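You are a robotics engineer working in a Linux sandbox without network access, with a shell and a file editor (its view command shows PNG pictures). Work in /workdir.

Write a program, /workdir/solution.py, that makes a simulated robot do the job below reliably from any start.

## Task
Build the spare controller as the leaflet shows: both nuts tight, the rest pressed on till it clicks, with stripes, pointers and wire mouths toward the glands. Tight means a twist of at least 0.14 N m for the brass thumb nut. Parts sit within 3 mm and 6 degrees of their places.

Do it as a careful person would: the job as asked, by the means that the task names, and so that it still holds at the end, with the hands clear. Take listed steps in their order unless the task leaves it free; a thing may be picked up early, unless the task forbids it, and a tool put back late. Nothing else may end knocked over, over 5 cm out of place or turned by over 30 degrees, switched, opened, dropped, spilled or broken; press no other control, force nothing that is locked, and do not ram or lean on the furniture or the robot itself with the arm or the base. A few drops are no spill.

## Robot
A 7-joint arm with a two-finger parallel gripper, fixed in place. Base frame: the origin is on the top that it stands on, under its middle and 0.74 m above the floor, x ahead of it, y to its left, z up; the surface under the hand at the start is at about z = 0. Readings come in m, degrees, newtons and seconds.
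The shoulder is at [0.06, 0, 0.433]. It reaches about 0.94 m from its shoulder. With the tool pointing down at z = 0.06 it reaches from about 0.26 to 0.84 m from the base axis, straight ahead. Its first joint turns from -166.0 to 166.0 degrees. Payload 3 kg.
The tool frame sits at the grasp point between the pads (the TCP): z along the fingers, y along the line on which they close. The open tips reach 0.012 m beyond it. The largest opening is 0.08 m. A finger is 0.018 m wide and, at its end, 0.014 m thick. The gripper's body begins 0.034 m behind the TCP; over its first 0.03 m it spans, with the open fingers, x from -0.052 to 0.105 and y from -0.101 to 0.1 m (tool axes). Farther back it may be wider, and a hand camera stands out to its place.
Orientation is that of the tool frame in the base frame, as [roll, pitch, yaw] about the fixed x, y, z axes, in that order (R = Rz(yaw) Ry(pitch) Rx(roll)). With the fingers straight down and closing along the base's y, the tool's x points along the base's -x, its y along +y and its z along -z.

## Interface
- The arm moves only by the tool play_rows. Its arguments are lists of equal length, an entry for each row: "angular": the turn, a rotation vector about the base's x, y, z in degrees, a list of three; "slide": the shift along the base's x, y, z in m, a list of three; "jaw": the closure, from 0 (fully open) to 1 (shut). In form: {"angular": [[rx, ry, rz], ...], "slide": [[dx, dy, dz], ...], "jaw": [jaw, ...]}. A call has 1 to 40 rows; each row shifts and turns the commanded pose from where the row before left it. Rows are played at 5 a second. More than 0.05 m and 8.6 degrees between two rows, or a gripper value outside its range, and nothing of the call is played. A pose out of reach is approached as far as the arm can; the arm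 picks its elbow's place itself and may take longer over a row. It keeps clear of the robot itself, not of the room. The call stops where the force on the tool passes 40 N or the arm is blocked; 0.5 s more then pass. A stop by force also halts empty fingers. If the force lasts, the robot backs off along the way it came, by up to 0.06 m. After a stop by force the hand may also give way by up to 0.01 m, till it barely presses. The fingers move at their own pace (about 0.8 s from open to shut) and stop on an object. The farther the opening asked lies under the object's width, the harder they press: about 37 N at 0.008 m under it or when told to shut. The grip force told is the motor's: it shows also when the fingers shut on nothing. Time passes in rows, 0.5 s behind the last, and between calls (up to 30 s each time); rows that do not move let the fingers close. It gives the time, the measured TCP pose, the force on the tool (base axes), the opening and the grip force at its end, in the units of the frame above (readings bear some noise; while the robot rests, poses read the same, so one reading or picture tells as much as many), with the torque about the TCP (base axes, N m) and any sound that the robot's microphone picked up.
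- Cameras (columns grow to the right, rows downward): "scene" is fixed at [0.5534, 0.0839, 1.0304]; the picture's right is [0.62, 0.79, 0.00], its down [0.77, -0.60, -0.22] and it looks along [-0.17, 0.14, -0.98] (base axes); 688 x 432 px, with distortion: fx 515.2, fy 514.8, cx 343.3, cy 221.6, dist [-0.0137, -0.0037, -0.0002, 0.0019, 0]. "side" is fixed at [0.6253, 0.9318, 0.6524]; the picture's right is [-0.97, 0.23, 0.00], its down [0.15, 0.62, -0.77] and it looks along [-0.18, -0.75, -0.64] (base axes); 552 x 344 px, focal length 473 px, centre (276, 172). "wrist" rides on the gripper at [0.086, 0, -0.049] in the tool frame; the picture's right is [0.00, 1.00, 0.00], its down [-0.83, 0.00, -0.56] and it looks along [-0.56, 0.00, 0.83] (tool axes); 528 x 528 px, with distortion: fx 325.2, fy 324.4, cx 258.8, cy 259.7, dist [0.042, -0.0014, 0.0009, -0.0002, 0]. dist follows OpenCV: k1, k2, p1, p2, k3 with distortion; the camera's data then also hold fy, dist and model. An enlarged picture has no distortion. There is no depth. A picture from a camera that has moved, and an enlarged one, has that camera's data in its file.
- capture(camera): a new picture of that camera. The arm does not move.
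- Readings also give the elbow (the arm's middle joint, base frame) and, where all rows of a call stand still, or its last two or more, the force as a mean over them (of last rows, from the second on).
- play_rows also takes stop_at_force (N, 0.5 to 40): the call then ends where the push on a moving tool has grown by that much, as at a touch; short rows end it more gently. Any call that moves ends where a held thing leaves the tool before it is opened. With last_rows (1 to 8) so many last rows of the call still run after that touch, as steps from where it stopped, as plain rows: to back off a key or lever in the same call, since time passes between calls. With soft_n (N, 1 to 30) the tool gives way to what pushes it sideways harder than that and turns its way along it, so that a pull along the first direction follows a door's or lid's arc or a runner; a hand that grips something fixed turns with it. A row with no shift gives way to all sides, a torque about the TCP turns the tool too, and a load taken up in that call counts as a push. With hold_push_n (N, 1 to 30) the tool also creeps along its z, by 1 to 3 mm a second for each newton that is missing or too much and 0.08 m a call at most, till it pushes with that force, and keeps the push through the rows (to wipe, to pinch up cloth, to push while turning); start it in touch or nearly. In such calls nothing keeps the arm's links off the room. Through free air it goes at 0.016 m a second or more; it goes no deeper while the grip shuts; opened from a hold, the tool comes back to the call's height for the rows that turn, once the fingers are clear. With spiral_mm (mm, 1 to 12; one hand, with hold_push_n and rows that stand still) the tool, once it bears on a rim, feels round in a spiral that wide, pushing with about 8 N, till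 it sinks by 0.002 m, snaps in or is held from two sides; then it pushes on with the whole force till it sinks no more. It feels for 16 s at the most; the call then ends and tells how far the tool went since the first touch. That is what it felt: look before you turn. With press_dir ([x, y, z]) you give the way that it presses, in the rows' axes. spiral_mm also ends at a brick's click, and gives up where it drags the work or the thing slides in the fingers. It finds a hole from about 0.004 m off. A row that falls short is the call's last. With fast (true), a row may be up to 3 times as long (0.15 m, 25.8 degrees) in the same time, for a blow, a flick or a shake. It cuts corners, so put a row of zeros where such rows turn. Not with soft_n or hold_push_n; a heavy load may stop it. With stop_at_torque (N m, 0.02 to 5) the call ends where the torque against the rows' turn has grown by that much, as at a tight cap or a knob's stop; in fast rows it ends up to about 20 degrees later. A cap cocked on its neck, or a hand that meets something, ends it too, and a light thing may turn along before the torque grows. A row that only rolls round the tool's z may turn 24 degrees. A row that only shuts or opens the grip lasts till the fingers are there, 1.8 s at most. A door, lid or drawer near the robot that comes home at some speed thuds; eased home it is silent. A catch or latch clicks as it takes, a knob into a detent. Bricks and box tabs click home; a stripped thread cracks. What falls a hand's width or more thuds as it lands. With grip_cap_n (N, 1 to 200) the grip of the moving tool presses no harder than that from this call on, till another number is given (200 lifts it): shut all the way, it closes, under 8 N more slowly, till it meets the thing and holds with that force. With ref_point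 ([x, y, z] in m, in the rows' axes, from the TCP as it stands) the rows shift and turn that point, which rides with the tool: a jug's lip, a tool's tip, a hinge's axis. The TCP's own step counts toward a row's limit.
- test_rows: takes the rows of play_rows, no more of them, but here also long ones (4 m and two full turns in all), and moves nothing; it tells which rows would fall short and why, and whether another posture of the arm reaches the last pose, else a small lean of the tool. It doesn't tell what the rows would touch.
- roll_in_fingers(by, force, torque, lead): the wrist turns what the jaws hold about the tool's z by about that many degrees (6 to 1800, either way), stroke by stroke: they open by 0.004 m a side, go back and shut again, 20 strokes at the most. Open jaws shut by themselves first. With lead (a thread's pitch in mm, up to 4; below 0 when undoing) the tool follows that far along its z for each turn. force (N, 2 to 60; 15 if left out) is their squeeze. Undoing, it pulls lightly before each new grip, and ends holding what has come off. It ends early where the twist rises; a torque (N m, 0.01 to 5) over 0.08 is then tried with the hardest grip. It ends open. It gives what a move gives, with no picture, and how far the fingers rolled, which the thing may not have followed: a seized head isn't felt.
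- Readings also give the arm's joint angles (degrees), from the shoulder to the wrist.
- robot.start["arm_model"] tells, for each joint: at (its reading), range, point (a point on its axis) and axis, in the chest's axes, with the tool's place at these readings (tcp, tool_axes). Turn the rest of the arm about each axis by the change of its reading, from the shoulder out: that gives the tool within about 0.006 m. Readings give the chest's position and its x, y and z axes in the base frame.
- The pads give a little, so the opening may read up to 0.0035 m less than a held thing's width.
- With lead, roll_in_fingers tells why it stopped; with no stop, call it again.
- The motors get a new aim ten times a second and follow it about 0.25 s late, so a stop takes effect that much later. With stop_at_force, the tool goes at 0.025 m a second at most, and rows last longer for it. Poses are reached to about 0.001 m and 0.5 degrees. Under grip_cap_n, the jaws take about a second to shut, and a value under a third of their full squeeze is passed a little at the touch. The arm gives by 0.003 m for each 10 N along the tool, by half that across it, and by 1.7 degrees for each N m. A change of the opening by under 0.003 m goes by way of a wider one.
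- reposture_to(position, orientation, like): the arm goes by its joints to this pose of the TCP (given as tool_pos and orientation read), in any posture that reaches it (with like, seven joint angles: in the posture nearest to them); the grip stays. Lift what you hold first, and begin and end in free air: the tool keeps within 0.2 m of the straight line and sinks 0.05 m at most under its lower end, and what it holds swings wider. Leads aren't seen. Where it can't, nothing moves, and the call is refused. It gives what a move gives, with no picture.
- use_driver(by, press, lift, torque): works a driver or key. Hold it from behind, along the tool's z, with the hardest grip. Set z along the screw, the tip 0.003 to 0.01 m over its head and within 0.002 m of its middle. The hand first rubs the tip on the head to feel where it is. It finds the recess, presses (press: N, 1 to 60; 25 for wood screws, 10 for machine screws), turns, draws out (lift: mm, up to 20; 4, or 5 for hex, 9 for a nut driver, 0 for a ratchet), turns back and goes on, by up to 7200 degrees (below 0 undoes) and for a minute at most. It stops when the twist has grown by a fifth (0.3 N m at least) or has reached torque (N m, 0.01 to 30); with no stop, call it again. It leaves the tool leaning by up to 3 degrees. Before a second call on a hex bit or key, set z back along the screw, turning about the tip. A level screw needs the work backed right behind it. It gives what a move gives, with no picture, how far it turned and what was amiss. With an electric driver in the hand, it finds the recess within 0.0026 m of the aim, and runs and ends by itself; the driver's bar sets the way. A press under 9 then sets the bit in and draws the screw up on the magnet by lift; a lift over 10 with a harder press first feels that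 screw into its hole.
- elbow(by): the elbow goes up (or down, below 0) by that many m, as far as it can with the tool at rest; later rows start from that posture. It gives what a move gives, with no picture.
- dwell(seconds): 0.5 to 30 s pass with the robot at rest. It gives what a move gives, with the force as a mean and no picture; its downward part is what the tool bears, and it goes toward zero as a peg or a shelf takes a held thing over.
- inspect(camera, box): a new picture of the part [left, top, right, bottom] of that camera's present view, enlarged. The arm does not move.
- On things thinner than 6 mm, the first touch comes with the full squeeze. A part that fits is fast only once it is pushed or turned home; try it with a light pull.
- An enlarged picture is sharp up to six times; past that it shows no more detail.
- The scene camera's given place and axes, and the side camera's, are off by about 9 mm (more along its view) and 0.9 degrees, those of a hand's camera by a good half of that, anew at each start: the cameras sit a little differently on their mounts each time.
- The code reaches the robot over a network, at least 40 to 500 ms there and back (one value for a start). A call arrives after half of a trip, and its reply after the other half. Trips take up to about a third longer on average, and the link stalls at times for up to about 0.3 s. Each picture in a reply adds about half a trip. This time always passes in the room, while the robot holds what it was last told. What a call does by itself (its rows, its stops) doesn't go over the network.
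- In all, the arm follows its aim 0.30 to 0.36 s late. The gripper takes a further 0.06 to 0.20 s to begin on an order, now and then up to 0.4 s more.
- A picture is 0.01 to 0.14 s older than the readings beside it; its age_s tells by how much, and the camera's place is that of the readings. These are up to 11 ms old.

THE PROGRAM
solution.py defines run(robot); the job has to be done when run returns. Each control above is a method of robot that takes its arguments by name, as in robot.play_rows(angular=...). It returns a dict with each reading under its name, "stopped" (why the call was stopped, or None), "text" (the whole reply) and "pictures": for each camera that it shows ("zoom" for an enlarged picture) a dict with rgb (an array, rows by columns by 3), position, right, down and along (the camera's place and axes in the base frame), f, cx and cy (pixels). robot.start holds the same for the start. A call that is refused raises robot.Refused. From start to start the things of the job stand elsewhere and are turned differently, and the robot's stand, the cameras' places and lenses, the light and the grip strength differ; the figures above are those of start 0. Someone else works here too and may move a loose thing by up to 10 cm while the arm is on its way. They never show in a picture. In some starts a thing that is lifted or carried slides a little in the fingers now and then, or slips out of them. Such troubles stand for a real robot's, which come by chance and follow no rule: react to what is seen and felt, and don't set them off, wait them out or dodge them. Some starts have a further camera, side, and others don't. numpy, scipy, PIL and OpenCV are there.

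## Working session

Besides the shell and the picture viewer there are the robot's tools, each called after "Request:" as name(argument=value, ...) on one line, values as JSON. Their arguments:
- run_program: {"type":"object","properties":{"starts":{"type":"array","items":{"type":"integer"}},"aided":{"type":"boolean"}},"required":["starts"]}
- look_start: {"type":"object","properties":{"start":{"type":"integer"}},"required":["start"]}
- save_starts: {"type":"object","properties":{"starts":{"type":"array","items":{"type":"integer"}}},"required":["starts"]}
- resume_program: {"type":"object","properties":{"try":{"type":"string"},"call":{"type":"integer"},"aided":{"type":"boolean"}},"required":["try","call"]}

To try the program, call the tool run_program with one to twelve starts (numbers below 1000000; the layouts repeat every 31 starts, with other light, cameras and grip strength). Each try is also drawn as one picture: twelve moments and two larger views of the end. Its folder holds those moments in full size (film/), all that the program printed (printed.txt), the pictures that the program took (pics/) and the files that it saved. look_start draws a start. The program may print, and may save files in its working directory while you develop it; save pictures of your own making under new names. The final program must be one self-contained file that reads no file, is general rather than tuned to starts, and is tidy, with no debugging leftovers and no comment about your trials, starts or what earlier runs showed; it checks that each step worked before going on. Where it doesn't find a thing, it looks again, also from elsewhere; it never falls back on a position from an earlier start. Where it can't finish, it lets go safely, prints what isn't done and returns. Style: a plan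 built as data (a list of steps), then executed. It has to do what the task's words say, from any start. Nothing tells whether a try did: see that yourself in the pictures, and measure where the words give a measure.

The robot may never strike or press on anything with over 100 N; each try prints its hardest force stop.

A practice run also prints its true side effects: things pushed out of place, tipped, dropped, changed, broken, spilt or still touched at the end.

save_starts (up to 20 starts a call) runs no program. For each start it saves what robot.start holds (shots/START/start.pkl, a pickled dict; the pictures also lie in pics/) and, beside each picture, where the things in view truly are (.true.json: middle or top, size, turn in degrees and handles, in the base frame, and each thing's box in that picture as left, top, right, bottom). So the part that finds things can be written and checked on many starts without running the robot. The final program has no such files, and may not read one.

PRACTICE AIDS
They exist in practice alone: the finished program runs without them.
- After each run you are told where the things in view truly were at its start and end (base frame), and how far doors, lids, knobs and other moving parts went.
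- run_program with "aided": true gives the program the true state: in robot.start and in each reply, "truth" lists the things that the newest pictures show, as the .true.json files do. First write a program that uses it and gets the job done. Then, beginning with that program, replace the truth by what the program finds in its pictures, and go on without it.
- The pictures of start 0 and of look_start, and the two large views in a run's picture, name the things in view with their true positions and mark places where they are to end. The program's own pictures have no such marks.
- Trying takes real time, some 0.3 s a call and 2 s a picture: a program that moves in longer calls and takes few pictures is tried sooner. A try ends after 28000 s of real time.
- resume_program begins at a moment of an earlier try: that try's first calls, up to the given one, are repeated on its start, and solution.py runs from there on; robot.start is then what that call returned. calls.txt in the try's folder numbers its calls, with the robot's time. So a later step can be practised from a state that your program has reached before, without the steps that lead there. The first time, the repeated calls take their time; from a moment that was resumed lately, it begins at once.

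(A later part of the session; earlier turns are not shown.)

```bash
cd /workdir; cat src/08_scene.py
```

```text
# ---------------------------------------------------------------- what is where

class Thing:
    def __init__(self, kind, pose):
        self.kind, self.pose, self.seat = kind, pose, None

    @property
    def loose(self):
        return self.seat is None and (self.kind in PARTS or self.kind in FLAT_THINGS)

    @property
    def centre(self):
        return apply(self.pose, self.kind.centre)

    @property
    def placed(self):
        return self.kind.shape, self.pose

    def distance(self, points, most=1e3):
        return self.kind.shape.distance(apply(inverse(self.pose), points), most)


class Bench:
    """What wide views tell of the table: where it is, where it is bare, and how high unknown things may be."""

    STEP = 5

    def __init__(self, views, things):
        rows, columns = np.indices(np.array(Terrain.CELLS) // self.STEP)
        self.places = np.dstack([columns + 0.5, rows + 0.5, 0 * rows]) * self.STEP + np.r_[Terrain.CORNER, 0]
        verdicts = [self.verdict(view, things) for view in views]
        wooden, unknown = self.votes(views, verdicts, self.places)
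        self.bare = (wooden >= 2) & (wooden > 2 * unknown)
        standing = self.opened(unknown > wooden, 3)
        self.top = cv2.blur(np.float32(wooden > unknown) - 1.5 * np.float32(standing), (51, 51)) > 0.02
        heights = 140 * np.float32(self.opened(standing, 6))  # shiny things mirror the wood and seem too low
        for level in range(10, 281, 10):
            heights[standing] = np.maximum(heights[standing], level)
            wooden, unknown = self.votes(views, verdicts, self.places[standing] + Z * level)
            standing[standing] = unknown > wooden
        self.heights = cv2.resize(np.int16(heights), Terrain.CELLS[::-1], interpolation=cv2.INTER_NEAREST)

    @staticmethod
    def opened(mask, size):
        return cv2.morphologyEx(np.uint8(mask), cv2.MORPH_OPEN, np.ones((size, size), np.uint8)) > 0

    @staticmethod
    def verdict(view, things):
        """For each pixel: 1 where it shows wood, -1 where it shows something unknown, else 0."""
        wooden = cv2.medianBlur(np.uint8(view.paint_odds[..., CHANNEL["wood"]] > -0.7 * ODDS), 5) > 0
        known = np.any([view.covered(thing.kind.shape.solids, thing.pose, 3) for thing in things], 0)
        return np.where(known, 0, np.where(wooden, 1, -1)) * view.usable

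    @staticmethod
    def votes(views, verdicts, points):
        said = np.array([view.read(verdict, points) for view, verdict in zip(views, verdicts)])
        return (said > 0).sum(0), (said < 0).sum(0)

    def holds(self, point):
        column, row = ((point[:2] - Terrain.CORNER) // self.STEP).astype(int)
        return self.top[np.clip(row, 0, len(self.top) - 1), np.clip(column, 0, self.top.shape[1] - 1)]

    def forget(self, point, radius):
        """What stands at that point has become known."""
        cv2.circle(self.heights, (point[:2] - Terrain.CORNER).astype(int).tolist(), int(radius), 0, -1)


class Scene:
    """The things on the table, as the hand's camera finds them."""

    LOOKS = np.array([pointing_down(side, tilt) for side in range(0, 360, 30) for tilt in (-20, 0, 20)]).repeat(4, 0)
    SIGHTS = np.tile([(0, -0.45), (0, 0.05), (0.45, -0.3), (-0.45, -0.3)], (36, 1))  # past the fingers
    LEVELS = np.arange(4, 50, 3)

    def __init__(self, arm):
        self.arm, self.mount, self.chance = arm, arm.mount, np.random.default_rng(0)
        self.things, self.futile = [Thing(PLATE, np.eye(4))], []
        self.wood = self.bench = self.case = None

    def of(self, *kinds):
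        return [thing for thing in self.things if thing.kind in kinds]

    def loose(self, *kinds):
        return [thing for thing in self.of(*kinds) if thing.loose]

    def add(self, kind, pose):
        thing = Thing(kind, pose)
        self.things.append(thing)
        return thing

    def lose(self, thing, why="isn't where it was expected"):
        """Give up what is known of a thing, so that it is sought anew."""
        self.things.remove(thing)
        raise Trouble(f"the {thing.kind.name} {why}", thing.centre)

    def around(self, point, reach=70, but=None):
        """The placed shapes that may hide something near a point."""
        return [thing.placed for thing in self.things if thing is not but and thing.distance([point], reach)[0] < reach]

    def terrain(self, *without, ground=0):
        return Terrain([(thing.kind.bulk, thing.pose) for thing in self.things if thing not in without], ground)

    def airspace(self, floor):
        """The terrain with the unknown things in it, and nowhere lower than the floor."""
        return self.terrain(ground=np.maximum(self.bench.heights, floor) if self.bench else 275)

    def go(self, goal, floor=45, slack=6):
        """Lift the hand clear of what is under it and take it to the goal."""
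        arm = self.arm
        buried = self.terrain(ground=floor).depth(apply(arm.pose, arm.points()), 10)
        if buried > 2:
            arm.rise(min(buried + 3, 140), step=20)
        arm.travel(goal, self.airspace(floor), slack)

    def picture(self, target=None, field=None, past_hand=True):
        """A view from where the hand is: all that it shows, or that many mm around the target."""
        arm, lens = self.arm, self.arm.lens
        if field is None:
            reply = arm.robot.capture(camera="wrist")
        else:
            seen, size = apply(inverse(arm.pose @ self.mount), target), np.array(lens["rgb"].shape[1::-1])
            half = min(lens["f"] * field / 2 / seen[2], size.min() / 2 - 1)
            middle = np.clip((lens["cx"], lens["cy"]) + lens["f"] * seen[:2] / seen[2], half, size - 1 - half)
            reply = arm.robot.inspect(camera="wrist", box=np.r_[middle - half, middle + half].astype(int).tolist())
        picture = next(iter(reply["pictures"].values()))
        view = View(picture, camera_pose(picture) @ inverse(arm.mount), self.mount)
        for shape, pose in arm.in_view() if past_hand else ():
            view.usable[view.covered(shape.solids, view.tool @ pose, view.focus / 25)] = 0
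        if target is not None:
            judge_paints(view, self.wood, view.scale(target))
        return view

    def looks(self, target, distance, field=None, slant=35, spin=0):
        """Views of a place from one side after another; with spin, the hand is also turned between them."""
        arm, tools = self.arm, self.LOOKS.copy()
        room = max(0.78 - field / 2 / distance, 0) if field else 0.2
        sights = unit(np.c_[np.clip(self.SIGHTS, -room, room), np.ones(len(tools))])
        rays = np.einsum("nij,nj->ni", (tools @ self.mount)[:, :3, :3], sights)
        tools[:, :3, 3] = target - rays * distance - tools[:, :3, :3] @ self.mount[:3, 3]
        joints, costs = arm.kinematics.solve(tools)
        costs += self.airspace(130).sunk(tools, arm.points(), 10)
        near = [part for part in self.of(*PARTS) if np.linalg.norm(part.centre - target) < 12]
        line = target - rays[:, None] * np.arange(8, distance, 3)[:, None]
        costs += np.minimum(self.terrain(*near).depth(line, 0), 15) / 3
        costs += np.abs(np.degrees(np.arccos(-rays[:, 2])) - slant) / 10 + 0.5 * self.chance.random(len(tools))
        while costs.min() < 40:
            best = (costs + np.minimum(np.abs(joints - arm.joints).max(1) / 30, 6)).argmin()
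            apart = np.degrees(np.arccos(np.clip(rays @ rays[best], -1, 1)))
            costs += np.maximum(0, 1.65 * slant - apart) / 6 + spin * np.maximum(0, tools[:, :3, 0] @ tools[best, :3, 0])
            costs[best] = np.inf
            with contextlib.suppress(Unreachable):
                self.go(tools[best], 130, 25)
                yield self.picture(target, field)

    def look(self, count, *arguments, **options):
        return list(itertools.islice(self.looks(*arguments, **options), count))

    def survey(self):
        """Wide views from high up, all round the arm's reach."""
        views, along = [], unit(np.array([110 + 60 * self.chance.random(), 0, -480]))
        bearings = np.linspace(-87.5, 87.5, 8) + self.chance.uniform(-6, 6)
        for bearing in bearings[::1 if heading(self.arm.pose[:3, 3]) < 0 else -1]:
            right, camera = unit(np.cross(-Y * np.sign(bearing), along)), shift(400, 0, 480)
            camera[:3, :3] = np.c_[right, np.cross(along, right), along]
            with contextlib.suppress(Unreachable):
                self.go(turn(Z * bearing) @ camera @ inverse(self.mount), slack=25)
                views.append(self.picture())
        self.wood = wood_hue(views) if self.wood is None else self.wood
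        for view in views:
            judge_paints(view, self.wood, view.focus / 480)
        return views

    def survey_site(self):
        """Wide views of the table around the case."""
        targets = apply(self.case.pose, [(x, -60, 0) for x in (-300, -60, 180, 420)])
        targets = sorted(targets, key=lambda target: np.linalg.norm(target - self.arm.pose[:3, 3]))
        return [view for target in targets for view in self.look(2, target, 450, slant=20)]

    @staticmethod
    def claim(views, things):
        """Keep what known things cover from being taken for something new."""
        for view, thing in itertools.product(views, things):
            solids, grown = thing.kind.shape.solids, view.focus / view.range
            if thing.kind in (LEAFLET, PLATE):
                view.paint_odds[view.covered(solids, thing.pose, 3 * grown)] = 0
            for paint in ("black", "green", "yellow", "brass", "orange", "grey"):
                own = [solid for solid in solids if solid.paint == paint or (solid.paint, paint) == ("any", "black")]
                if own:
                    odds = view.paint_odds[..., CHANNEL[paint]]
                    np.minimum(odds, -ODDS // 5, out=odds, where=view.covered(own, thing.pose, grown))

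    def find_case(self):
        """Find the case and the leaflet, learn from the case how the camera sits on the hand, and return the views."""
        self.things, self.bench, self.case = self.of(PLATE), None, None
        wide = self.survey()
        places = [place for _, place in peaks(wide, "pale", (300, 0), 700, [10], 80, 0.5)]
        pose, support = find_flat(CASE, wide, places[:12])
        if support > 0.05:
            self.case, leaflet = self.add(CASE, pose), self.add(LEAFLET, find_leaflet(wide, pose))
            wide += self.survey_site()
            self.bench = Bench(wide, self.things)
            close = self.look(4, self.case.centre, 300, 300, spin=3)
            showing = [view for view in wide if view.shows(pose[:3, 3])]
            pose, mount, support = calibrate(pose, close + showing[:4], self.arm.mount)
            if support > 0.12 and likeness(CASE.shape, pose, close)["black"] > 0:
                self.case.pose, self.mount = pose, mount
                for view in wide + close:
                    view.pose = view.tool @ mount
                leaflet.pose = find_leaflet(wide + close, pose)
                return wide + close
        self.case = None
        raise Trouble("the case wasn't found")

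    def find_lying(self, kind, views, middle, reach):
        """Add a flat thing that these views show on the table, if they do."""
        found = peaks(views, kind.paint, middle, reach, [4], FLAT_THINGS[kind], -0.3)
        pose, support = find_loose(kind, views, [place for _, place in found if self.bench.holds(place)][:8])
        if support > 0.16 and all(gap(pose, thing.pose)[0] > 40 for thing in self.of(*FLAT_THINGS)):
            self.claim(views, [self.add(kind, pose)])

    def study(self, place, paint):
        """Look closely at a place and add the loose part of that paint that lies there, if there is one."""
        views, found = [], []
        for view, least in zip(itertools.islice(self.looks(place, 250, 130), 3), (-0.05, 0.15, 0.3)):
            views.append(view)
            self.claim([view], self.things)
            found = peaks(views, paint, place, 36, self.LEVELS, 12, least)
            if not found:
                break
        if len(views) < 2 or not found:
            return None
        place = max(found, key=lambda peak: peak[0] - np.linalg.norm(peak[1][:2] - place[:2]) / 30)[1]
        ground = self.terrain(*self.of(PLATE)).under(ring(place, 18), 0).min()
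        others = self.around(place)
        fits = find_part([kind for kind in PARTS if kind.paint == paint], views, place, others, ground * (ground > 1))
        if not fits or fits[0].support < 0.2 or likeness(fits[0].kind.shape, fits[0].pose, views, others)[paint] < 0.5:
            return None
        part = Thing(fits[0].kind, fits[0].pose)
        if any(np.median(thing.distance(ring(part.centre, 11))) < 2 for thing in self.things if thing not in self.loose(*PARTS)):
            return None
        twins = [thing for thing in self.loose(*PARTS) if np.linalg.norm(thing.centre - part.centre) < 8]
        self.things = [thing for thing in self.things if thing not in twins] + [part]
        self.bench.forget(part.centre, part.kind.shape.radius + 12)
        return part

    def restudy(self, thing):
        """Look closely at a loose thing and correct its pose."""
        if thing.kind in PARTS:
            self.things.remove(thing)
            if not self.study(thing.centre, thing.kind.paint):
                raise Trouble(f"the {thing.kind.name} isn't where it was put", thing.centre)
        else:
            pose, support = find_loose(thing.kind, self.look(3, thing.centre, 270, 250), [thing.centre])
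            if support < 0.16:
                self.lose(thing)
            thing.pose = pose

    def lacking(self):
        """The kinds of which fewer are known than there are."""
        known = [thing.kind for thing in self.things] + [self.arm.load and self.arm.load.kind]
        return [kind for kind in (*FLAT_THINGS, *PARTS) if known.count(kind) < PARTS.get(kind, 1)]

    def pursue(self, kind, views, middle, reach):
        """Study the likeliest places in these views until all parts of a kind are known."""
        def visits(place, earlier):
            return sum(paint == kind.paint and np.linalg.norm(place[:2] - other[:2]) < 20 for paint, other in earlier)

        def doubt(strength, place):
            return max(0, np.linalg.norm(place - self.case.centre) - 350) / 200 + 0.5 * visits(place, self.futile) - strength

        misses = []
        while kind in self.lacking() and len(misses) < 4:
            found = sorted(peaks(views, kind.paint, middle, reach, self.LEVELS[::3], 12, 0.1), key=lambda peak: doubt(*peak))
            places = [place for _, place in found
                      if self.bench.holds(place) and 150 < np.hypot(*place[:2]) < 960 and not visits(place, misses)]
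            if not places:
                break
            known, part = len(self.things), self.study(places[0], kind.paint)
            self.claim(views, [part] if part else [])
            if len(self.things) == known:
                misses.append((kind.paint, places[0]))
        self.futile += misses

    def renew(self, views, middle, reach):
        """Forget the loose things that these wide views show to be gone, and seek what is lacking round the middle."""
        for thing in self.loose(*PARTS, *FLAT_THINGS):
            showing, others = [view for view in views if view.shows(thing.centre)], self.around(thing.centre, but=thing)
            if len(showing) > 1 and likeness(thing.kind.shape, thing.pose, showing, others)[thing.kind.paint] < 0:
                self.things.remove(thing)
        self.claim(views, self.things)
        for kind in self.lacking():
            if kind in FLAT_THINGS:
                self.find_lying(kind, views, middle, reach)
        for kind in self.lacking():
            if kind in PARTS:
                self.pursue(kind, views, middle, reach)

    def search_round(self, place):
        """Seek a single lacking part right at a place; unless that is all, look at everything round it."""
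        lacking, place = self.lacking(), place * (1, 1, 0) + 15 * Z
        if not (len(lacking) == 1 and lacking[0] in PARTS and self.study(place, lacking[0].paint)) or self.lacking():
            self.renew(self.look(3, place, 380, slant=25), place, 260)

    def search_table(self):
        self.renew(self.survey() + self.survey_site(), self.case.centre, 750)

    def take_stock(self):
        """Find the case, the board, the holders and the parts."""
        views = self.find_case()
        self.renew(views, self.case.centre, 750)
        if self.lacking():
            self.search_table()
        self.bench = Bench(views, self.things)

    def confirm(self, thing):
        """Check a thing's pose on a view from where the hand is, unless it is hidden there, and follow it a little."""
        shape, others = thing.kind.shape, self.around(thing.centre, but=thing)
        view = self.picture(thing.centre, 2 * shape.radius + 25)
        pose, support = fit_edges(shape, thing.pose, [view], (2.5, 1.5, 1), np.array([1, 1, 1e-3, 1e-3, 1e-3, 2]), others=others)
        if len(support) * shape.spacing > 50:
            if support.mean() < 0.15 or likeness(shape, pose, [view], others)[thing.kind.paint] < 0.2:
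                self.lose(thing)
            thing.pose = pose

    def measure_hold(self):
        """The load's pose in the fingers, as a view of it shows, and its edges' support."""
        hold = self.arm.load
        kind, shape, fingers = hold.kind, hold.kind.shape, self.arm.in_view()[:2]
        view = self.picture(apply(self.arm.pose @ hold.pose, shape.middle), 2 * shape.radius + 20, past_hand=False)
        view.pose = self.mount
        fits = [fit_hold(kind, hold.pose[None], view, fingers)]
        if fits[0][1] < 0.3 and kind in PARTS:
            turned = hold.swivelled(hold.lean - np.arange(-15, 106, 15)).pose
            guesses = np.concatenate([shift(x, 0, z) @ turned for x, z in ((0, 0), (3, 2), (-2, -3))])
            fits.append(fit_hold(kind, guesses, view, fingers))
        pose, support = max(fits, key=lambda fit: fit[1])
        return find_stripe(pose, view) if kind is CAPACITOR else pose, support
```

```bash
cd /workdir; cat src/09_grasps.py
```

```text
# ---------------------------------------------------------------- holds and the choice of grasps

HOVER = 60  # how far above its goal the hand begins to come down
PAD = np.float32([(x, 0, z) for x in np.linspace(-9, 9, 13) for z in np.linspace(-5.3, TIP, 13)])
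PAD_DEPTHS = np.min([9 - np.abs(PAD[:, 0]), TIP - PAD[:, 2], PAD[:, 2] + 5.3], 0)


def above(tool, by=HOVER):
    return shift(0, 0, by) @ tool


def slants(cosines):
    return np.degrees(np.arccos(np.clip(cosines, -1, 1)))


class Hold:
    """How a thing sits in the fingers: its pose in the tool's frame, or a batch of such poses.

    lean is its turn about the closing line from upright, with its foot away from the camera;
    bite is how far the pads reach over it, and pivot the middle of where they touch.
    A hold that is given its width is a rough one: it will only do for setting the thing down."""

    def __init__(self, kind, pose, width=None):
        self.kind, self.pose, self.rough = kind, pose, width is not None
        middle, size = kind.handle
        self.width = width if self.rough else np.where(np.abs(pose[..., 1, 0]) > 0.7, size[0], size[1])[()]
        self.lean = np.degrees(np.arctan2(pose[..., 0, 2], -pose[..., 2, 2]))
        pad = carried(shift(-middle) @ inverse(pose), PAD)
        touching = (np.abs(pad) <= ((1.5, 1.5, size[2] / 2) if kind.is_round else size / 2)).all(-1)
        shares = touching / np.maximum(touching.sum(-1, keepdims=True, dtype=np.float32), 1)
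        self.bite, self.pivot = (touching * PAD_DEPTHS).max(-1), shares @ PAD
        spread = np.sqrt(np.maximum(0, shares @ (PAD ** 2).sum(1) - (self.pivot ** 2).sum(-1)))
        aside = np.linalg.norm((shares[..., None] * pad[..., :2]).sum(-2), axis=-1)
        self.weakness = 0.4 * np.maximum(0, 7 - self.bite) + 0.4 * np.maximum(0, 4.5 - spread) + aside / 3

    def swivelled(self, by):
        """The hold once the thing has turned by that much about the pivot."""
        turns = np.broadcast_to(np.eye(4), (*np.shape(by), 4, 4)).copy()
        turns[..., :3, :3] = Rotation.from_rotvec(np.multiply.outer(by, Y), degrees=True).as_matrix()
        turns[..., :3, 3] = self.pivot - (turns[..., :3, :3] @ self.pivot[..., None])[..., 0]
        return Hold(self.kind, turns @ self.pose)


def sunk(terrain, tools, openings, margin):
    """How far the hand, that far open, is too low at each pose to keep that margin from everything."""
    depths = terrain.sunk(tools, PALM_POINTS, 7)
    for side in (-1, 1):
        fingers = tools.copy()
        fingers[:, :3, 3] += side * tools[:, :3, 1] * np.reshape(openings, (-1, 1)) / 2
        depths = np.maximum(depths, terrain.sunk(fingers, FINGER_POINTS * (1, side, 1), margin))
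    return depths


def ways_round(kind, seats):
    """All poses in which a thing of that kind can take these seats."""
    return np.array([seat @ turn(Z * spin) for seat in seats for spin in range(0, 360, kind.alike or 90)]).reshape(-1, 4, 4)


class Planner:
    """Chooses grasps and what follows them by costs; an infinite cost means that it can't be done."""

    GAPS = ((6, 2, 0), (4, 1, 1), (2.3, 0, 3))  # from each pad to the thing, the margin from others, the cost
    ROUGH_GAPS = ((11, 1, 0.5), (6, 1, 0), (2.5, 0, 2))
    REACHES = np.array([shift(aside, 0, down) @ turn(Y * tilt) @ shift(0, 0, -3.5) for tilt in (-30, -15, 0, 15, 30, 45)
                        for aside in range(-15, 16, 3) for down in range(-18, 7, 3)])
    ROUGH_REACHES = np.array([turn(Z * side) @ shift(aside, 0, 0) @ pointing_down(0, tilt) for side in range(0, 360, 10)
                              for tilt in (-30, -15, 0, 15, 30, 42) for aside in (-8, -4, 0, 4, 8)])
    WALL_SPOTS = np.array([flat(*spot) for spot in (
        (72, -WALL, -90), (-73, -WALL, -90), *((x, WALL, 90) for x in (-70, -35, 0, 35, 70)),
        *((96 * side, y, 90 - 90 * side) for side in (-1, 1) for y in (-40, 0, 40)))])
    TILTS = np.arange(-30, 46, 3)
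    SWIVEL, HOLDER, TABLE, ROUGH = 2, 5, 12, 6  # the costs of these detours

    def __init__(self, scene):
        self.scene, self.failed = scene, []

    def strain(self, tools, costs):
        """The costs with the arm's strain at these poses and above them, and their nearness to unknown things and to failures."""
        costs, possible = costs.copy(), np.flatnonzero(costs < np.inf)
        for failed in self.failed:
            alike = (tools[:, :3, :3] * failed[:3, :3]).sum((1, 2)) > 2.9
            costs += 5 * (alike & (np.linalg.norm(tools[:, :3, 3] - failed[:3, 3], axis=1) < 15))
        if len(possible):
            coarse = np.round(tools[possible, :3] * (30, 30, 30, 0.1)).reshape(-1, 12)
            _, first, group = np.unique(coarse, axis=0, return_index=True, return_inverse=True)
            some = tools[possible[first]]
            (low, one), (high, other) = map(self.scene.arm.kinematics.solve, (some, above(some)))
            strains = np.where(np.abs(low - high).max(1) < 60, one + other, np.inf) / 2
            strains += np.minimum(sunk(Terrain([], self.scene.bench.heights), some, 30, 2), 60) / 3
            costs[possible] += strains[group.ravel()]
        return costs

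    def farness(self, tools):
        return np.array([np.dot(gap(tool, self.scene.arm.pose), (1 / 400, 1 / 200)) for tool in tools])

    def handiest(self, tools, costs):
        return tools[(self.strain(tools, costs) + self.farness(tools)).argmin()]

    def grasp_costs(self, tools, costs):
        return self.strain(tools, costs + slants(-tools[:, 2, 2]) / 20)

    def grasps(self, thing):
        """Tool poses from which the pads can close squarely on a thing, with the gap beside each pad and the costs."""
        kind, middle, tools = thing.kind, apply(thing.pose, thing.kind.handle[0]), [np.zeros((0, 4, 4))]
        for azimuth in range(0, 360, 10 if kind.is_round else 90):
            closing = (thing.pose @ turn(Z * azimuth))[:3, 0]
            if abs(closing[2]) < 0.45:
                frame, ahead = shift(middle), unit(np.cross(Z, closing))
                frame[:3, :3] = np.c_[ahead, closing, np.cross(ahead, closing)]
                hold = Hold(kind, inverse(frame @ self.REACHES) @ thing.pose)
                tools.append(frame @ self.REACHES[(hold.bite > 2) & (hold.weakness < hold.weakness.min() + 2.5)])
        tools = np.concatenate(tools)
        terrain, found = self.scene.terrain(*[thing] * (kind in PARTS)), []
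        widths = Hold(kind, inverse(tools) @ thing.pose).width
        closed, up = sunk(terrain, tools, widths + 2.5, 0), unit(Z - tools[:, :3, 1] * tools[:, 2, 1:2])
        left = closed < 20
        for spare, margin, cost in self.GAPS:
            raised = tools[left]
            lifts = np.maximum(closed[left], sunk(terrain, raised, widths[left] + 2 * spare, margin))
            raised[:, :3, 3] += up[left] * (lifts / up[left, 2])[:, None]
            found.append((raised, np.full(len(raised), spare), np.full(len(raised), cost)))
            left[left] = lifts > closed[left] + 0.5
        tools, spares, costs = map(np.concatenate, zip(*found))
        hold = Hold(kind, inverse(tools) @ thing.pose)
        costs = self.grasp_costs(tools, np.where(hold.bite > 2, costs + hold.weakness, np.inf))
        order = np.argsort(costs)[:np.isfinite(costs).sum()]
        keep = order[np.sort(np.unique(np.round(tools[order, :3] * (20, 20, 20, 0.6)), axis=0, return_index=True)[1])[:1000]]
        return tools[keep], spares[keep], costs[keep]

    def rough_grasp(self, thing):
        """The best grasp from any side, for a part in a tight place; it may turn as the fingers close."""
        kind, skin = thing.kind, thing.kind.shape.skin(2.5).points
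        body = np.r_[skin, kind.shape.edges.points[::3]]
        body = apply(thing.pose, body[body[:, 2] > -0.1])

        def spans(tools, depth):
            """From where to where the body lies between the pads, less that much of their tips."""
            across, along, down = carried(inverse(tools), body).transpose(2, 0, 1)
            between = (np.abs(across) < 8.5) & (down < TIP - depth)
            return np.where(between, along, 99).min(1), np.where(between, along, -99).max(1)

        tools = shift(thing.centre) @ self.ROUGH_REACHES
        low, high = spans(tools, -99)
        tools[:, :3, 3] += tools[:, :3, 1] * ((low + high) / 2)[:, None]
        widths, terrain, found = high - low, self.scene.terrain(), []
        closed = sunk(self.scene.terrain(thing), tools, widths, 0)
        along = np.abs(tools[:, :3, 1] @ thing.pose[:3, :3])
        askew = slants(np.maximum(along[:, 2], np.hypot(*along[:, :2].T) if kind.is_round else along[:, :2].max(1)))
        for spare, margin, cost in self.ROUGH_GAPS:
            raised = tools.copy()
            raised[:, 2, 3] += np.maximum(closed, sunk(terrain, tools, widths + 2 * spare, margin))
            full = np.ptp(spans(raised, -99), axis=0) - 1.0
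            bite = sum(-np.subtract(*spans(raised, depth)) > full for depth in range(1, 8))
            aside = np.abs(carried(inverse(raised), [thing.centre])[:, 0, 0])
            costs = np.where((bite >= 3) & (aside < 11), cost + 0.8 * (7 - bite) + aside / 3 + askew / 8, np.inf)
            found.append((raised, np.full(len(tools), spare), costs))
        tools, spares, costs = map(np.concatenate, zip(*found))
        costs = self.grasp_costs(tools, costs)
        best = costs.argmin()
        hold = Hold(kind, inverse(tools[best]) @ thing.pose, widths[best % len(widths)])
        return SimpleNamespace(thing=thing, cost=costs[best] + self.ROUGH, hold=hold, spare=spares[best])

    def seatings(self, hold, seats, terrain):
        """The cost of bringing a held thing to each of these poses, for each hold of a batch."""
        tools = (seats @ inverse(hold.pose).reshape(-1, 1, 4, 4)).reshape(-1, 4, 4)
        lean, width, weakness = (np.repeat(one, len(seats)) for one in (hold.lean, hold.width, hold.weakness))
        costs, upright = np.full(len(tools), np.inf), (np.abs(lean) < 33) & (not hold.rough)
        lack = sunk(terrain, tools[upright], width[upright] + 4, 1)
        tight = np.minimum(sunk(terrain, tools[upright], width[upright] + 6, 3), 4) / 4
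        costs[upright] = np.where(lack < 3.5, lack + tight, np.inf)
        return self.strain(tools, costs + np.abs(lean) / 10 + weakness).reshape(np.size(hold.lean), len(seats))

    def sockets(self, kind):
        """The poses in which a part can be parked in its holder."""
        holder, places = HOLDERS.get(kind, (None, ()))
        sockets = [thing.pose @ shift(x, 0, 14) for thing in self.scene.of(holder) for x in places]
        free = [socket for socket in sockets
                if all(np.linalg.norm(part.centre - apply(socket, kind.centre)) > 24 for part in self.scene.of(*PARTS))]
        return np.array([socket @ turn(Z * spin) for socket in free for spin in (0, 180)]).reshape(-1, 4, 4)

    def restings(self, hold):
        """The cost of setting a held thing down on the table with the hand at each tilt."""
        x, y, z = np.moveaxis(np.array([pointing_down(0, tilt)[2] for tilt in self.TILTS]) @ hold.pose, -1, 0)[:3]
        flank = np.hypot(x, y) if hold.kind.is_round else np.maximum(np.abs(x), np.abs(y))
        faces = (np.inf, 0, 8) if hold.kind in HOLDERS else (0, 3, 8) if len(hold.kind.pins) else (0, 9, 18)  # up, flank, down
        return (slants(np.stack([z, flank, -z], -1)) / 5 + faces).min(-1) + np.abs(self.TILTS) / 30

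    def choices(self, hold, seats, *without):
        """For each hold of a batch: the costs of each seat, each socket in a holder, the table and a swivel."""
        board, table = self.scene.terrain(*without, ground=POST + SOCKET), self.scene.terrain(*without)
        detour, sockets = bool(len(seats)), self.sockets(hold.kind)

        def standings(one):
            return self.seatings(one, seats, board), self.seatings(one, sockets, table) + detour * self.HOLDER

        swivels, lean = np.full((np.size(hold.lean), 1), np.inf), np.ravel(hold.lean)
        leaning = (lean > 8) & (lean < 108)
        if detour and len(hold.kind.pins) and leaning.any() and not hold.rough:
            upright = Hold(hold.kind, hold.pose.reshape(-1, 4, 4)[leaning]).swivelled(lean[leaning])
            swivels[leaning, 0] = np.hstack(standings(upright)).min(1) + self.SWIVEL + np.maximum(0, lean[leaning] - 95) / 4
        return (*standings(hold), self.restings(hold).reshape(-1, len(self.TILTS)) + detour * self.TABLE, swivels)

    def grasp_for(self, thing, seats):
        """The best grasp for taking a thing to one of the seats, or just away."""
        tools, spares, costs = self.grasps(thing)
        grasp, detour = SimpleNamespace(thing=thing, cost=np.inf), bool(len(seats)) * self.TABLE
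        if len(tools):
            poses = inverse(tools) @ thing.pose
            costs += np.hstack(self.choices(Hold(thing.kind, poses), seats, thing)).min(1)
            best = costs.argmin()
            grasp = SimpleNamespace(thing=thing, cost=costs[best], hold=Hold(thing.kind, poses[best]), spare=spares[best])
        if thing.kind in PARTS and grasp.cost > self.ROUGH + detour:
            rough = self.rough_grasp(thing)
            rough.cost += detour
            grasp = min(grasp, rough, key=lambda one: one.cost)
        return grasp

    def swivel_path(self, hold):
        """Tool poses that turn a loosely held part upright with its pins against the case's wall, or None."""
        scene, turned, paths, costs = self.scene, np.linspace(0, hold.lean + 6, 19), [], []
        poses, terrain, others = hold.swivelled(turned).pose, scene.terrain(), scene.terrain(scene.case)
        for slant, cost in ((50, 0), (65, 1.5), (75, 4)):  # the part's lean against the room at the first touch
            tilts = np.clip(hold.lean - turned, 0, np.clip(hold.lean - slant, 0, 45))
            tools = np.array([pointing_down(0, tilt) for tilt in tilts])
            pins, depths = carried(tools @ poses, hold.kind.pins), 5 + np.maximum(0, hold.lean - turned - tilts) / 13
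            tools[:, 0, 3], tools[:, 2, 3] = -1 - pins[..., 0].min(1), RIM - depths - pins[..., 2].max(1)
            steps = np.r_[0, :19, 18]
            tools = tools[steps]
            tools[[0, -1], 0, 3] += 5
            for path in scene.case.pose @ self.WALL_SPOTS[:, None] @ tools:
                lacks = np.maximum(sunk(terrain, path, hold.width, 1), others.sunk(path @ poses[steps], hold.kind.shape.corners, 4))
                lifts = np.minimum(lacks, depths[steps] - 4.5)
                path[:, 2, 3] += lifts
                paths.append(path)
                costs.append(cost + lacks.max() if (lacks - lifts).max() < 2.5 else np.inf)
        stages = np.array(paths)[:, ::10].reshape(-1, 4, 4)
        costs = self.strain(stages, np.repeat(costs, 3)).reshape(-1, 3).mean(1)
        joints = scene.arm.kinematics.solve(stages)[0].reshape(-1, 3, 7)
        costs += np.where(np.ptp(joints, axis=1).max(1) < 90, np.abs(joints[:, 0] - scene.arm.joints).max(1) / 200, np.inf)
        return paths[costs.argmin()] if costs.min() < np.inf else None

    def next_move(self, hold, seats, swivels):
        """What is best done with a load that has been swivelled so often: the way's name and the tool's poses."""
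        seating, parking, resting, swivelling = (costs.ravel() for costs in self.choices(hold, seats))
        least = min(costs.min(initial=np.inf) for costs in (seating, parking, resting))
        path = self.swivel_path(hold) if swivelling[0] + 2.5 * swivels < least else None
        if path is not None:
            return "swivel", path
        for way, places, costs in (("seat", seats, seating), ("holder", self.sockets(hold.kind), parking)):
            if costs.min(initial=np.inf) == least:
                tools = places @ inverse(hold.pose)
                return way, tools[[(costs + self.farness(tools)).argmin()]]
        return "table", [self.scene.arm.pose]

    def resting_place(self, hold):
        """The tool's pose for setting a held thing down on a clear piece of the table."""
        scene, bench, costs = self.scene, self.scene.bench, self.restings(hold)
        terrain = scene.terrain()
        free = bench.bare & bench.top & (terrain.under(bench.places, 0) < 1)
        room = bench.STEP * cv2.distanceTransform(np.uint8(free), cv2.DIST_L2, 5) - hold.kind.shape.radius
        merits = np.minimum(room, 70) - np.abs(np.hypot(*bench.places[..., :2].transpose(2, 0, 1)) - 520) / 8
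        merits -= np.linalg.norm(bench.places - scene.case.centre, axis=2) / 15 + 8 * scene.chance.random(room.shape)
        spots = bench.places.reshape(-1, 3)[np.argsort(20 * np.maximum(0, 10 - room) - merits, axis=None)[:200:25]]
        tilts = np.argsort(costs)[:8]
        ways = np.array([pointing_down(side, self.TILTS[tilt]) for tilt in tilts for side in range(0, 360, 30)])
        points = carried(ways @ hold.pose, hold.kind.shape.corners)
        ways[:, :3, 3] = -np.c_[points[..., :2].mean(1), points[..., 2].min(1)]
        tools = np.concatenate([shift(spot) @ ways for spot in spots])
        lack = sunk(terrain, tools, hold.width + 10, 2)
        tools[:, 2, 3] += lack
        return self.handiest(tools, lack + np.tile(costs[tilts].repeat(12), len(spots)))
```

```bash
cd /workdir; cat src/10_skills.py src/11_plan.py
```

```text
# ---------------------------------------------------------------- handling

def in_seat(kind, pose, seat):
    """Whether a thing at that pose is home in a seat. Pins set a part's turn, so it only has to be the right way round."""
    x, y, z = apply(inverse(seat), pose[:3, 3])
    level = angle(pose[:3, 2], seat[:3, 2]) < 4.5
    return np.hypot(x, y) < 3.2 and abs(z) < 2.2 and level and unlikeness(kind, pose, seat) < (20 if len(kind.pins) else 5.5)


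def on_stud(_, pose, seat):
    x, y, z = apply(inverse(seat), pose[:3, 3])
    return np.hypot(x, y) < 4 and z < 9 and angle(pose[:3, 2], seat[:3, 2]) < 12


class Fitter:
    """Takes things up, turns them and puts them in their places."""

    LIGHT, GENTLE, FIRM = 4, 15, 200  # limits of the grip: for a swivel, for a rough hold, and none
    PRESS, HARD_PRESS = 24, 32  # the forces with which a part is pressed home: in the fingers, and under their tips
    TIGHT = 0.2  # the twist for a nut, in N m

    def __init__(self, robot):
        self.arm = Arm(robot)
        self.scene = Scene(self.arm)
        self.planner = Planner(self.scene)

    def go_over(self, tool):
        try:
            self.scene.go(above(tool))
        except Unreachable:
            self.planner.failed.append(tool)
            raise

    def come_down(self, tool, short):
        """From above, stop that far short of a pose and get exactly over it."""
        if self.arm.feel(above(tool, short), 5, 4) > 3:
            self.planner.failed.append(tool)
            raise Trouble("something is under the hand")
        self.arm.settle(above(tool, short))

    def close_on(self, thing, hold, spare):
        """Lower the open fingers round a thing and shut them; tell whether they hold it."""
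        arm, tool = self.arm, thing.pose @ inverse(hold.pose)
        self.come_down(tool, 30)
        if arm.feel(tool, 4, 2) > 3:
            return False
        if arm.stopped:
            arm.rise(0.8)
        arm.grip(0, self.GENTLE if hold.rough else self.FIRM)
        square = -4 < arm.opening - hold.width < 2.5
        if not (square or thing.kind in PARTS and 5 < arm.opening < hold.width + 2 * spare - 1):
            arm.grip(hold.width + 2 * spare)
            return False
        pose = shift(apply(inverse(arm.pose), tool[:3, 3]) * (1, 0, 1)) @ hold.pose
        arm.load = Hold(thing.kind, pose, None if square and not hold.rough else arm.opening)
        return True

    def pick(self, grasp):
        arm, scene, thing, hold = self.arm, self.scene, grasp.thing, grasp.hold
        self.go_over(thing.pose @ inverse(hold.pose))
        arm.grip(hold.width + 2 * grasp.spare)
        scene.confirm(thing)
        if not self.close_on(thing, hold, grasp.spare):
            self.planner.failed.append(thing.pose @ inverse(hold.pose))
            scene.lose(thing, "wasn't caught by the fingers")
        scene.things.remove(thing)
        arm.rise(12, step=4)
        plate, outward = Terrain([(PLATE.bulk, np.eye(4))]), unit(thing.centre * (1, 1, 0))
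        corners = apply(thing.pose, thing.kind.shape.corners)
        clear = next(by for by in itertools.count(0, 5) if plate.under(corners + by * outward, 6).max() < 50)
        if clear:  # it lies partly under the robot's plate
            arm.glide(above(arm.aim, 15), shift(clear * outward) @ above(arm.aim, 15), step=5, stop_at_force=5)
        arm.rise(HOVER - 12, step=12)

    def examine(self, sure=True):
        """Bring the hold up to date. It turns rough if it isn't square, or if it is neither seen nor sure."""
        arm, kind = self.arm, self.arm.load.kind
        pose, support = self.scene.measure_hold()
        hold = Hold(kind, pose if support > 0.18 else arm.load.pose)
        known = (sure or support > 0.18) and abs(arm.opening + 1 - hold.width) < 3.5
        arm.load = hold if known else Hold(kind, hold.pose, arm.opening)

    def swivel(self, path):
        """Turn the load upright in a light grip by stroking its pins against the case's wall."""
        arm, lean = self.arm, self.arm.load.lean
        self.come_down(path[0], 0)
        arm.grip(0, self.LIGHT)
        arm.glide(*path[1:], step=5, bend=5, stop_at_force=10)
        arm.grip(0, self.FIRM)
        arm.load = arm.load.swivelled(lean)
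        arm.rise(HOVER, step=12)
        self.examine(sure=False)
        if arm.load.lean > max(lean / 2, 20):
            self.planner.failed.append(path[0])

    def let_go(self, spare):
        """Open the fingers by that much on each side and lift the hand; the load is then a thing on its own."""
        arm = self.arm
        arm.relax()
        thing, width, arm.load = self.scene.add(arm.load.kind, arm.pose @ arm.load.pose), arm.load.width, None
        arm.grip(max(width, arm.opening) + 2 * spare)
        arm.rise(24, step=4)
        arm.rise(HOVER - 24, step=12)
        return thing

    def set_down(self):
        """Put the load on a clear piece of the table."""
        arm, tool = self.arm, self.planner.resting_place(self.arm.load)
        self.go_over(tool)
        arm.feel(above(tool, 14 if arm.load.rough else 8), 4, 4)
        if not arm.stopped:
            arm.feel(above(tool, -6), 2.5, 1)
        self.scene.restudy(self.let_go(5))

    def enter(self, seat, within):
        """Lower the load into or onto its seat, feeling for the way in; tell whether it got that near."""
        arm, hold = self.arm, self.arm.load
        tool = seat @ inverse(hold.pose)
        self.come_down(tool, hold.kind.entry + 3)
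        if arm.feel(above(tool, -1), 4, 1) > within:
            arm.play(arm.STILL.repeat(3, 0), hold_push_n=10, spiral_mm=4, press_dir=[0, 0, -1])
            arm.aim = arm.pose
        x, y, z = arm.pose[:3, 3] - tool[:3, 3]
        return -3 < z < within and np.hypot(x, y) < 4.5

    def press_in(self, seat):
        """Enter the load and press it down; tell whether it clicked or at least stayed firm in the fingers."""
        arm, hold = self.arm, self.arm.load
        arm.clicked, level = False, (seat @ inverse(hold.pose))[2, 3]
        if not (self.enter(seat, hold.kind.entry - 2) or arm.clicked):
            return False
        arm.feel(above(arm.aim, level - 11 - arm.aim[2, 3]), self.PRESS, 1)
        arm.relax()
        return arm.clicked or arm.pose[2, 3] > level - 2

    def bring(self, seats, put):
        """Get the load into one of the seats by that means and return the seat, or else park it or set it down."""
        arm, scene, examined, holder, swivels, misses = self.arm, self.scene, False, None, 0, 0
        for _ in range(14):
            way, tools = self.planner.next_move(arm.load, seats, swivels)
            kind, place = arm.load.kind, tools[0] @ arm.load.pose
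            if way == "table" or misses == 3:
                break
            if way == "holder" and not holder:
                holder = scene.of(HOLDERS[kind][0])[0]
                scene.restudy(holder)
            elif not (examined and max(gap(above(tools[0]), arm.pose)) < 10):
                self.go_over(tools[0])
                self.examine()
                examined = True
            elif way == "swivel":
                self.swivel(tools)
                examined, swivels = False, swivels + 1
            elif way == "seat" and put(place):
                return place
            elif way == "holder" and self.enter(place, kind.entry - 3):
                return scene.restudy(self.let_go(4))
            else:
                arm.rise(30, step=6)
                if misses:
                    self.planner.failed.append(tools[0])
                examined, misses = False, misses + 1
        return self.set_down()

    def fetch(self, things, seats=(), put=None):
        """Take up the handiest of these things and bring it to a seat, which is returned, or out of the way."""
        seats = ways_round(things[0].kind, seats)
        grasp = min((self.planner.grasp_for(thing, seats) for thing in things), key=lambda grasp: grasp.cost)
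        if grasp.cost == np.inf:
            self.scene.lose(grasp.thing, "leaves the fingers no room")
        self.pick(grasp)
        return self.bring(seats, put)

    def press_with_tips(self, part, seat):
        """Press a part home with the shut fingers."""
        arm, top = self.arm, apply(seat, Z * (part.kind.size[2] + TIP))
        tools = np.array([shift(top) @ pointing_down(side) for side in range(0, 360, 15)])
        terrain = self.scene.terrain(part)
        tool = self.planner.handiest(tools, sunk(terrain, tools, 0, 1) + sunk(terrain, tools, 0, 4) / 10)
        self.go_over(tool)
        arm.grip(0, self.FIRM)
        self.come_down(tool, part.kind.entry + 6)
        arm.feel(above(tool, -13), self.HARD_PRESS, 1)
        arm.glide(above(tool), step=6)

    def screw(self, seat):
        """Run down the nut that sits on its stud; tell whether it got tight."""
        arm = self.arm
        tools = np.array([seat @ shift(0, 0, 28.5) @ pointing_down(side) for side in range(0, 360, 30)])
        tool = self.planner.handiest(tools, sunk(self.scene.terrain(*self.scene.of(NUT)), tools, 30, 0))
        self.go_over(tool)
        arm.grip(30)
        self.come_down(tool, 0)
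        for _ in range(6):
            stopped = arm.note(arm.robot.roll_in_fingers(by=720, lead=1.0, torque=self.TIGHT))
            arm.aim = arm.pose
            if stopped:
                break
            if arm.pose[2, 3] < tool[2, 3] - 4.5:  # the tips keep clear of the sockets and the rim
                arm.rise(2.5, rest=1)
        arm.grip(34)
        arm.rise(HOVER, step=8)
        return "torque asked for" in stopped

    def sits(self, thing, seat, count=2):
        """Whether new views show a thing in its seat; a doubt is put to more views. A thing not near it is lost."""
        scene, kind, views = self.scene, thing.kind, []
        looks = scene.looks(apply(seat, kind.shape.middle), 250, 2 * kind.shape.radius + 30, slant=40)
        for _ in range(2):
            views += itertools.islice(looks, count)
            pose, seen = fit_seated(kind, seat, views, scene.around(thing.centre, but=thing))
            if seen and in_seat(kind, pose, seat):
                break
        if not seen:
            scene.lose(thing, "isn't in its place")
        thing.pose = pose
        return in_seat(kind, pose, seat)


# ---------------------------------------------------------------- the job

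class Job(Fitter):
    """The steps of the leaflet. Each either ends with its work checked or raises Trouble."""

    ATTEMPTS = 10

    def take_stock(self):
        self.scene.take_stock()

    def on_site(self):
        """The loose parts that lie in the case or on the board."""
        sites = [(inverse(site.pose), (96, 65) if site.kind is CASE else (83, 52)) for site in self.scene.of(CASE, BOARD)]
        return [part for part in self.scene.loose(*PARTS)
                if any((np.abs(apply(back, part.centre)[:2]) < half).all() for back, half in sites)]

    def supply(self, kind, seats, put, is_in=in_seat):
        """Get a loose thing of that kind into one of the seats, clearing the site for it; return it and its seat."""
        scene = self.scene
        for _ in range(12):
            for thing, seat in itertools.product(scene.loose(kind), seats):
                if is_in(kind, thing.pose, seat):
                    self.arm.clicked = False
                    return thing, seat
            if strays := [part for part in self.on_site() if part.kind is not kind]:
                self.fetch(strays)
                continue
            if not scene.loose(kind):
                scene.search_table()
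            if not scene.loose(kind):
                raise Trouble(f"no {kind.name} is to be seen")
            if kind is BOARD:
                scene.restudy(scene.loose(BOARD)[0])
            seat = self.fetch(self.on_site() or scene.loose(kind), seats, put)
            if seat is not None:
                return self.let_go(2.2 if put == self.press_in else 4), seat
        raise Trouble(f"no way was found to get the {kind.name} into its place")

    def free_seats(self, kind, places):
        seats = [self.scene.of(BOARD)[0].pose @ shift(place) for place in places]
        taken = [part.seat for part in self.scene.of(kind) if not part.loose]
        return [seat for seat in seats if all(gap(seat, other)[0] > 8 for other in taken)]

    def set_board(self):
        board, seat = self.supply(BOARD, [self.scene.case.pose @ shift(0, 0, POST)], lambda seat: self.enter(seat, 3))
        if not self.sits(board, seat, 3):
            raise Trouble("the board doesn't lie on its posts")
        board.seat = seat

    def fasten(self, kind, *places):
        while seats := self.free_seats(kind, places):
            nut, seat = self.supply(kind, seats, lambda seat: self.enter(seat, 7), on_stud)
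            tight = self.screw(seat)
            if not (self.sits(nut, seat) and tight):
                raise Trouble("the nut isn't tight on the board")
            nut.seat = seat

    def check_board(self):
        """Measure the board where the nuts have left it."""
        board = self.scene.of(BOARD)[0]
        views = self.scene.look(4, board.centre, 250, 240, spin=2)
        pose, seen = fit_seated(BOARD, board.pose, views, self.scene.around(board.centre, but=board))
        if not (seen and in_seat(BOARD, pose, board.seat)):
            raise Trouble("the board isn't seen on its posts")
        board.pose = pose

    def press_on(self, kind, *places):
        while seats := self.free_seats(kind, places):
            part, seat = self.supply(kind, seats, self.press_in)
            if not (self.arm.clicked and self.sits(part, seat)):
                self.press_with_tips(part, seat)
                if not self.sits(part, seat):
                    raise Trouble(f"the {kind.name} doesn't sit in its place")
            part.seat = seat

    def check_parts(self, *steps):
        """Look the pressed parts over, and do these steps again for any that has left its seat."""
        scene = self.scene
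        views = scene.look(3, scene.of(BOARD)[0].centre + 10 * Z, 230, 190)
        for part in [part for part in scene.of(*PARTS) if not part.loose and part.kind is not NUT]:
            pose, seen = fit_seated(part.kind, part.seat, views, scene.around(part.centre, but=part))
            if not (seen and in_seat(part.kind, pose, part.seat)):
                seat, part.seat = part.seat, None
                part.seat = seat if self.sits(part, seat) else None
        for step in steps:
            step.action(self, *step.arguments)

    def recover(self, place):
        """Get the hand empty, and look again at what lies round the place of a trouble."""
        place = self.arm.pose[:3, 3] if place is None else place
        if self.arm.load:
            self.set_down()
        if self.scene.case:
            self.scene.search_round(place)

    def perform(self, step):
        """Do a step, recovering from what goes wrong; tell whether it got done."""
        trouble = None
        for _ in range(self.ATTEMPTS):
            try:
                if trouble:
                    self.recover(getattr(trouble, "place", None))
                step.action(self, *step.arguments)
                return True
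            except (Trouble, self.arm.robot.Refused) as new:
                print(f"{step.title}: {new}")
                trouble = new.with_traceback(None)
        return False

    def withdraw(self):
        """Leave the hand empty and high above the table."""
        for _ in range(4):
            with contextlib.suppress(Trouble):
                if self.arm.load:
                    self.set_down()
                self.scene.go(turn(Z * heading(self.arm.pose[:3, 3])) @ shift(430, 0, 330) @ pointing_down(180), slack=40)
                return


def step(title, action, *arguments):
    return SimpleNamespace(title=title, action=action, arguments=arguments)


PRESSINGS = [  # places are in the board's frame
    step("both capacitors", Job.press_on, CAPACITOR, (-36, 33, SOCKET), (-4, 33, SOCKET)),
    step("relay", Job.press_on, RELAY, (-52, -2, SOCKET)),
    step("fuse", Job.press_on, FUSE, (38, 0, SOCKET)),
    step("two-way plug", Job.press_on, PLUGS[2], (-50, -36, SOCKET)),
    step("three-way plug", Job.press_on, PLUGS[3], (-12, -36, SOCKET)),
    step("four-way plug", Job.press_on, PLUGS[4], (32, -36, SOCKET)),
    step("both knobs", Job.press_on, KNOB, (34, 34, 10.5), (66, 34, 10.5)),
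]
PLAN = [
    step("find the things", Job.take_stock),
    step("board onto the studs", Job.set_board),
    step("both nuts tight", Job.fasten, NUT, *((x, y, 2) for x, y in STUDS)),
    step("check of the board", Job.check_board),
    *PRESSINGS,
    step("last check", Job.check_parts, *PRESSINGS),
]


def run(robot):
    job = Job(robot)
    left = list(itertools.dropwhile(job.perform, PLAN))
    job.withdraw()
    print("Not done: " + "; ".join(step.title for step in left) if left else "The controller is built.")
```

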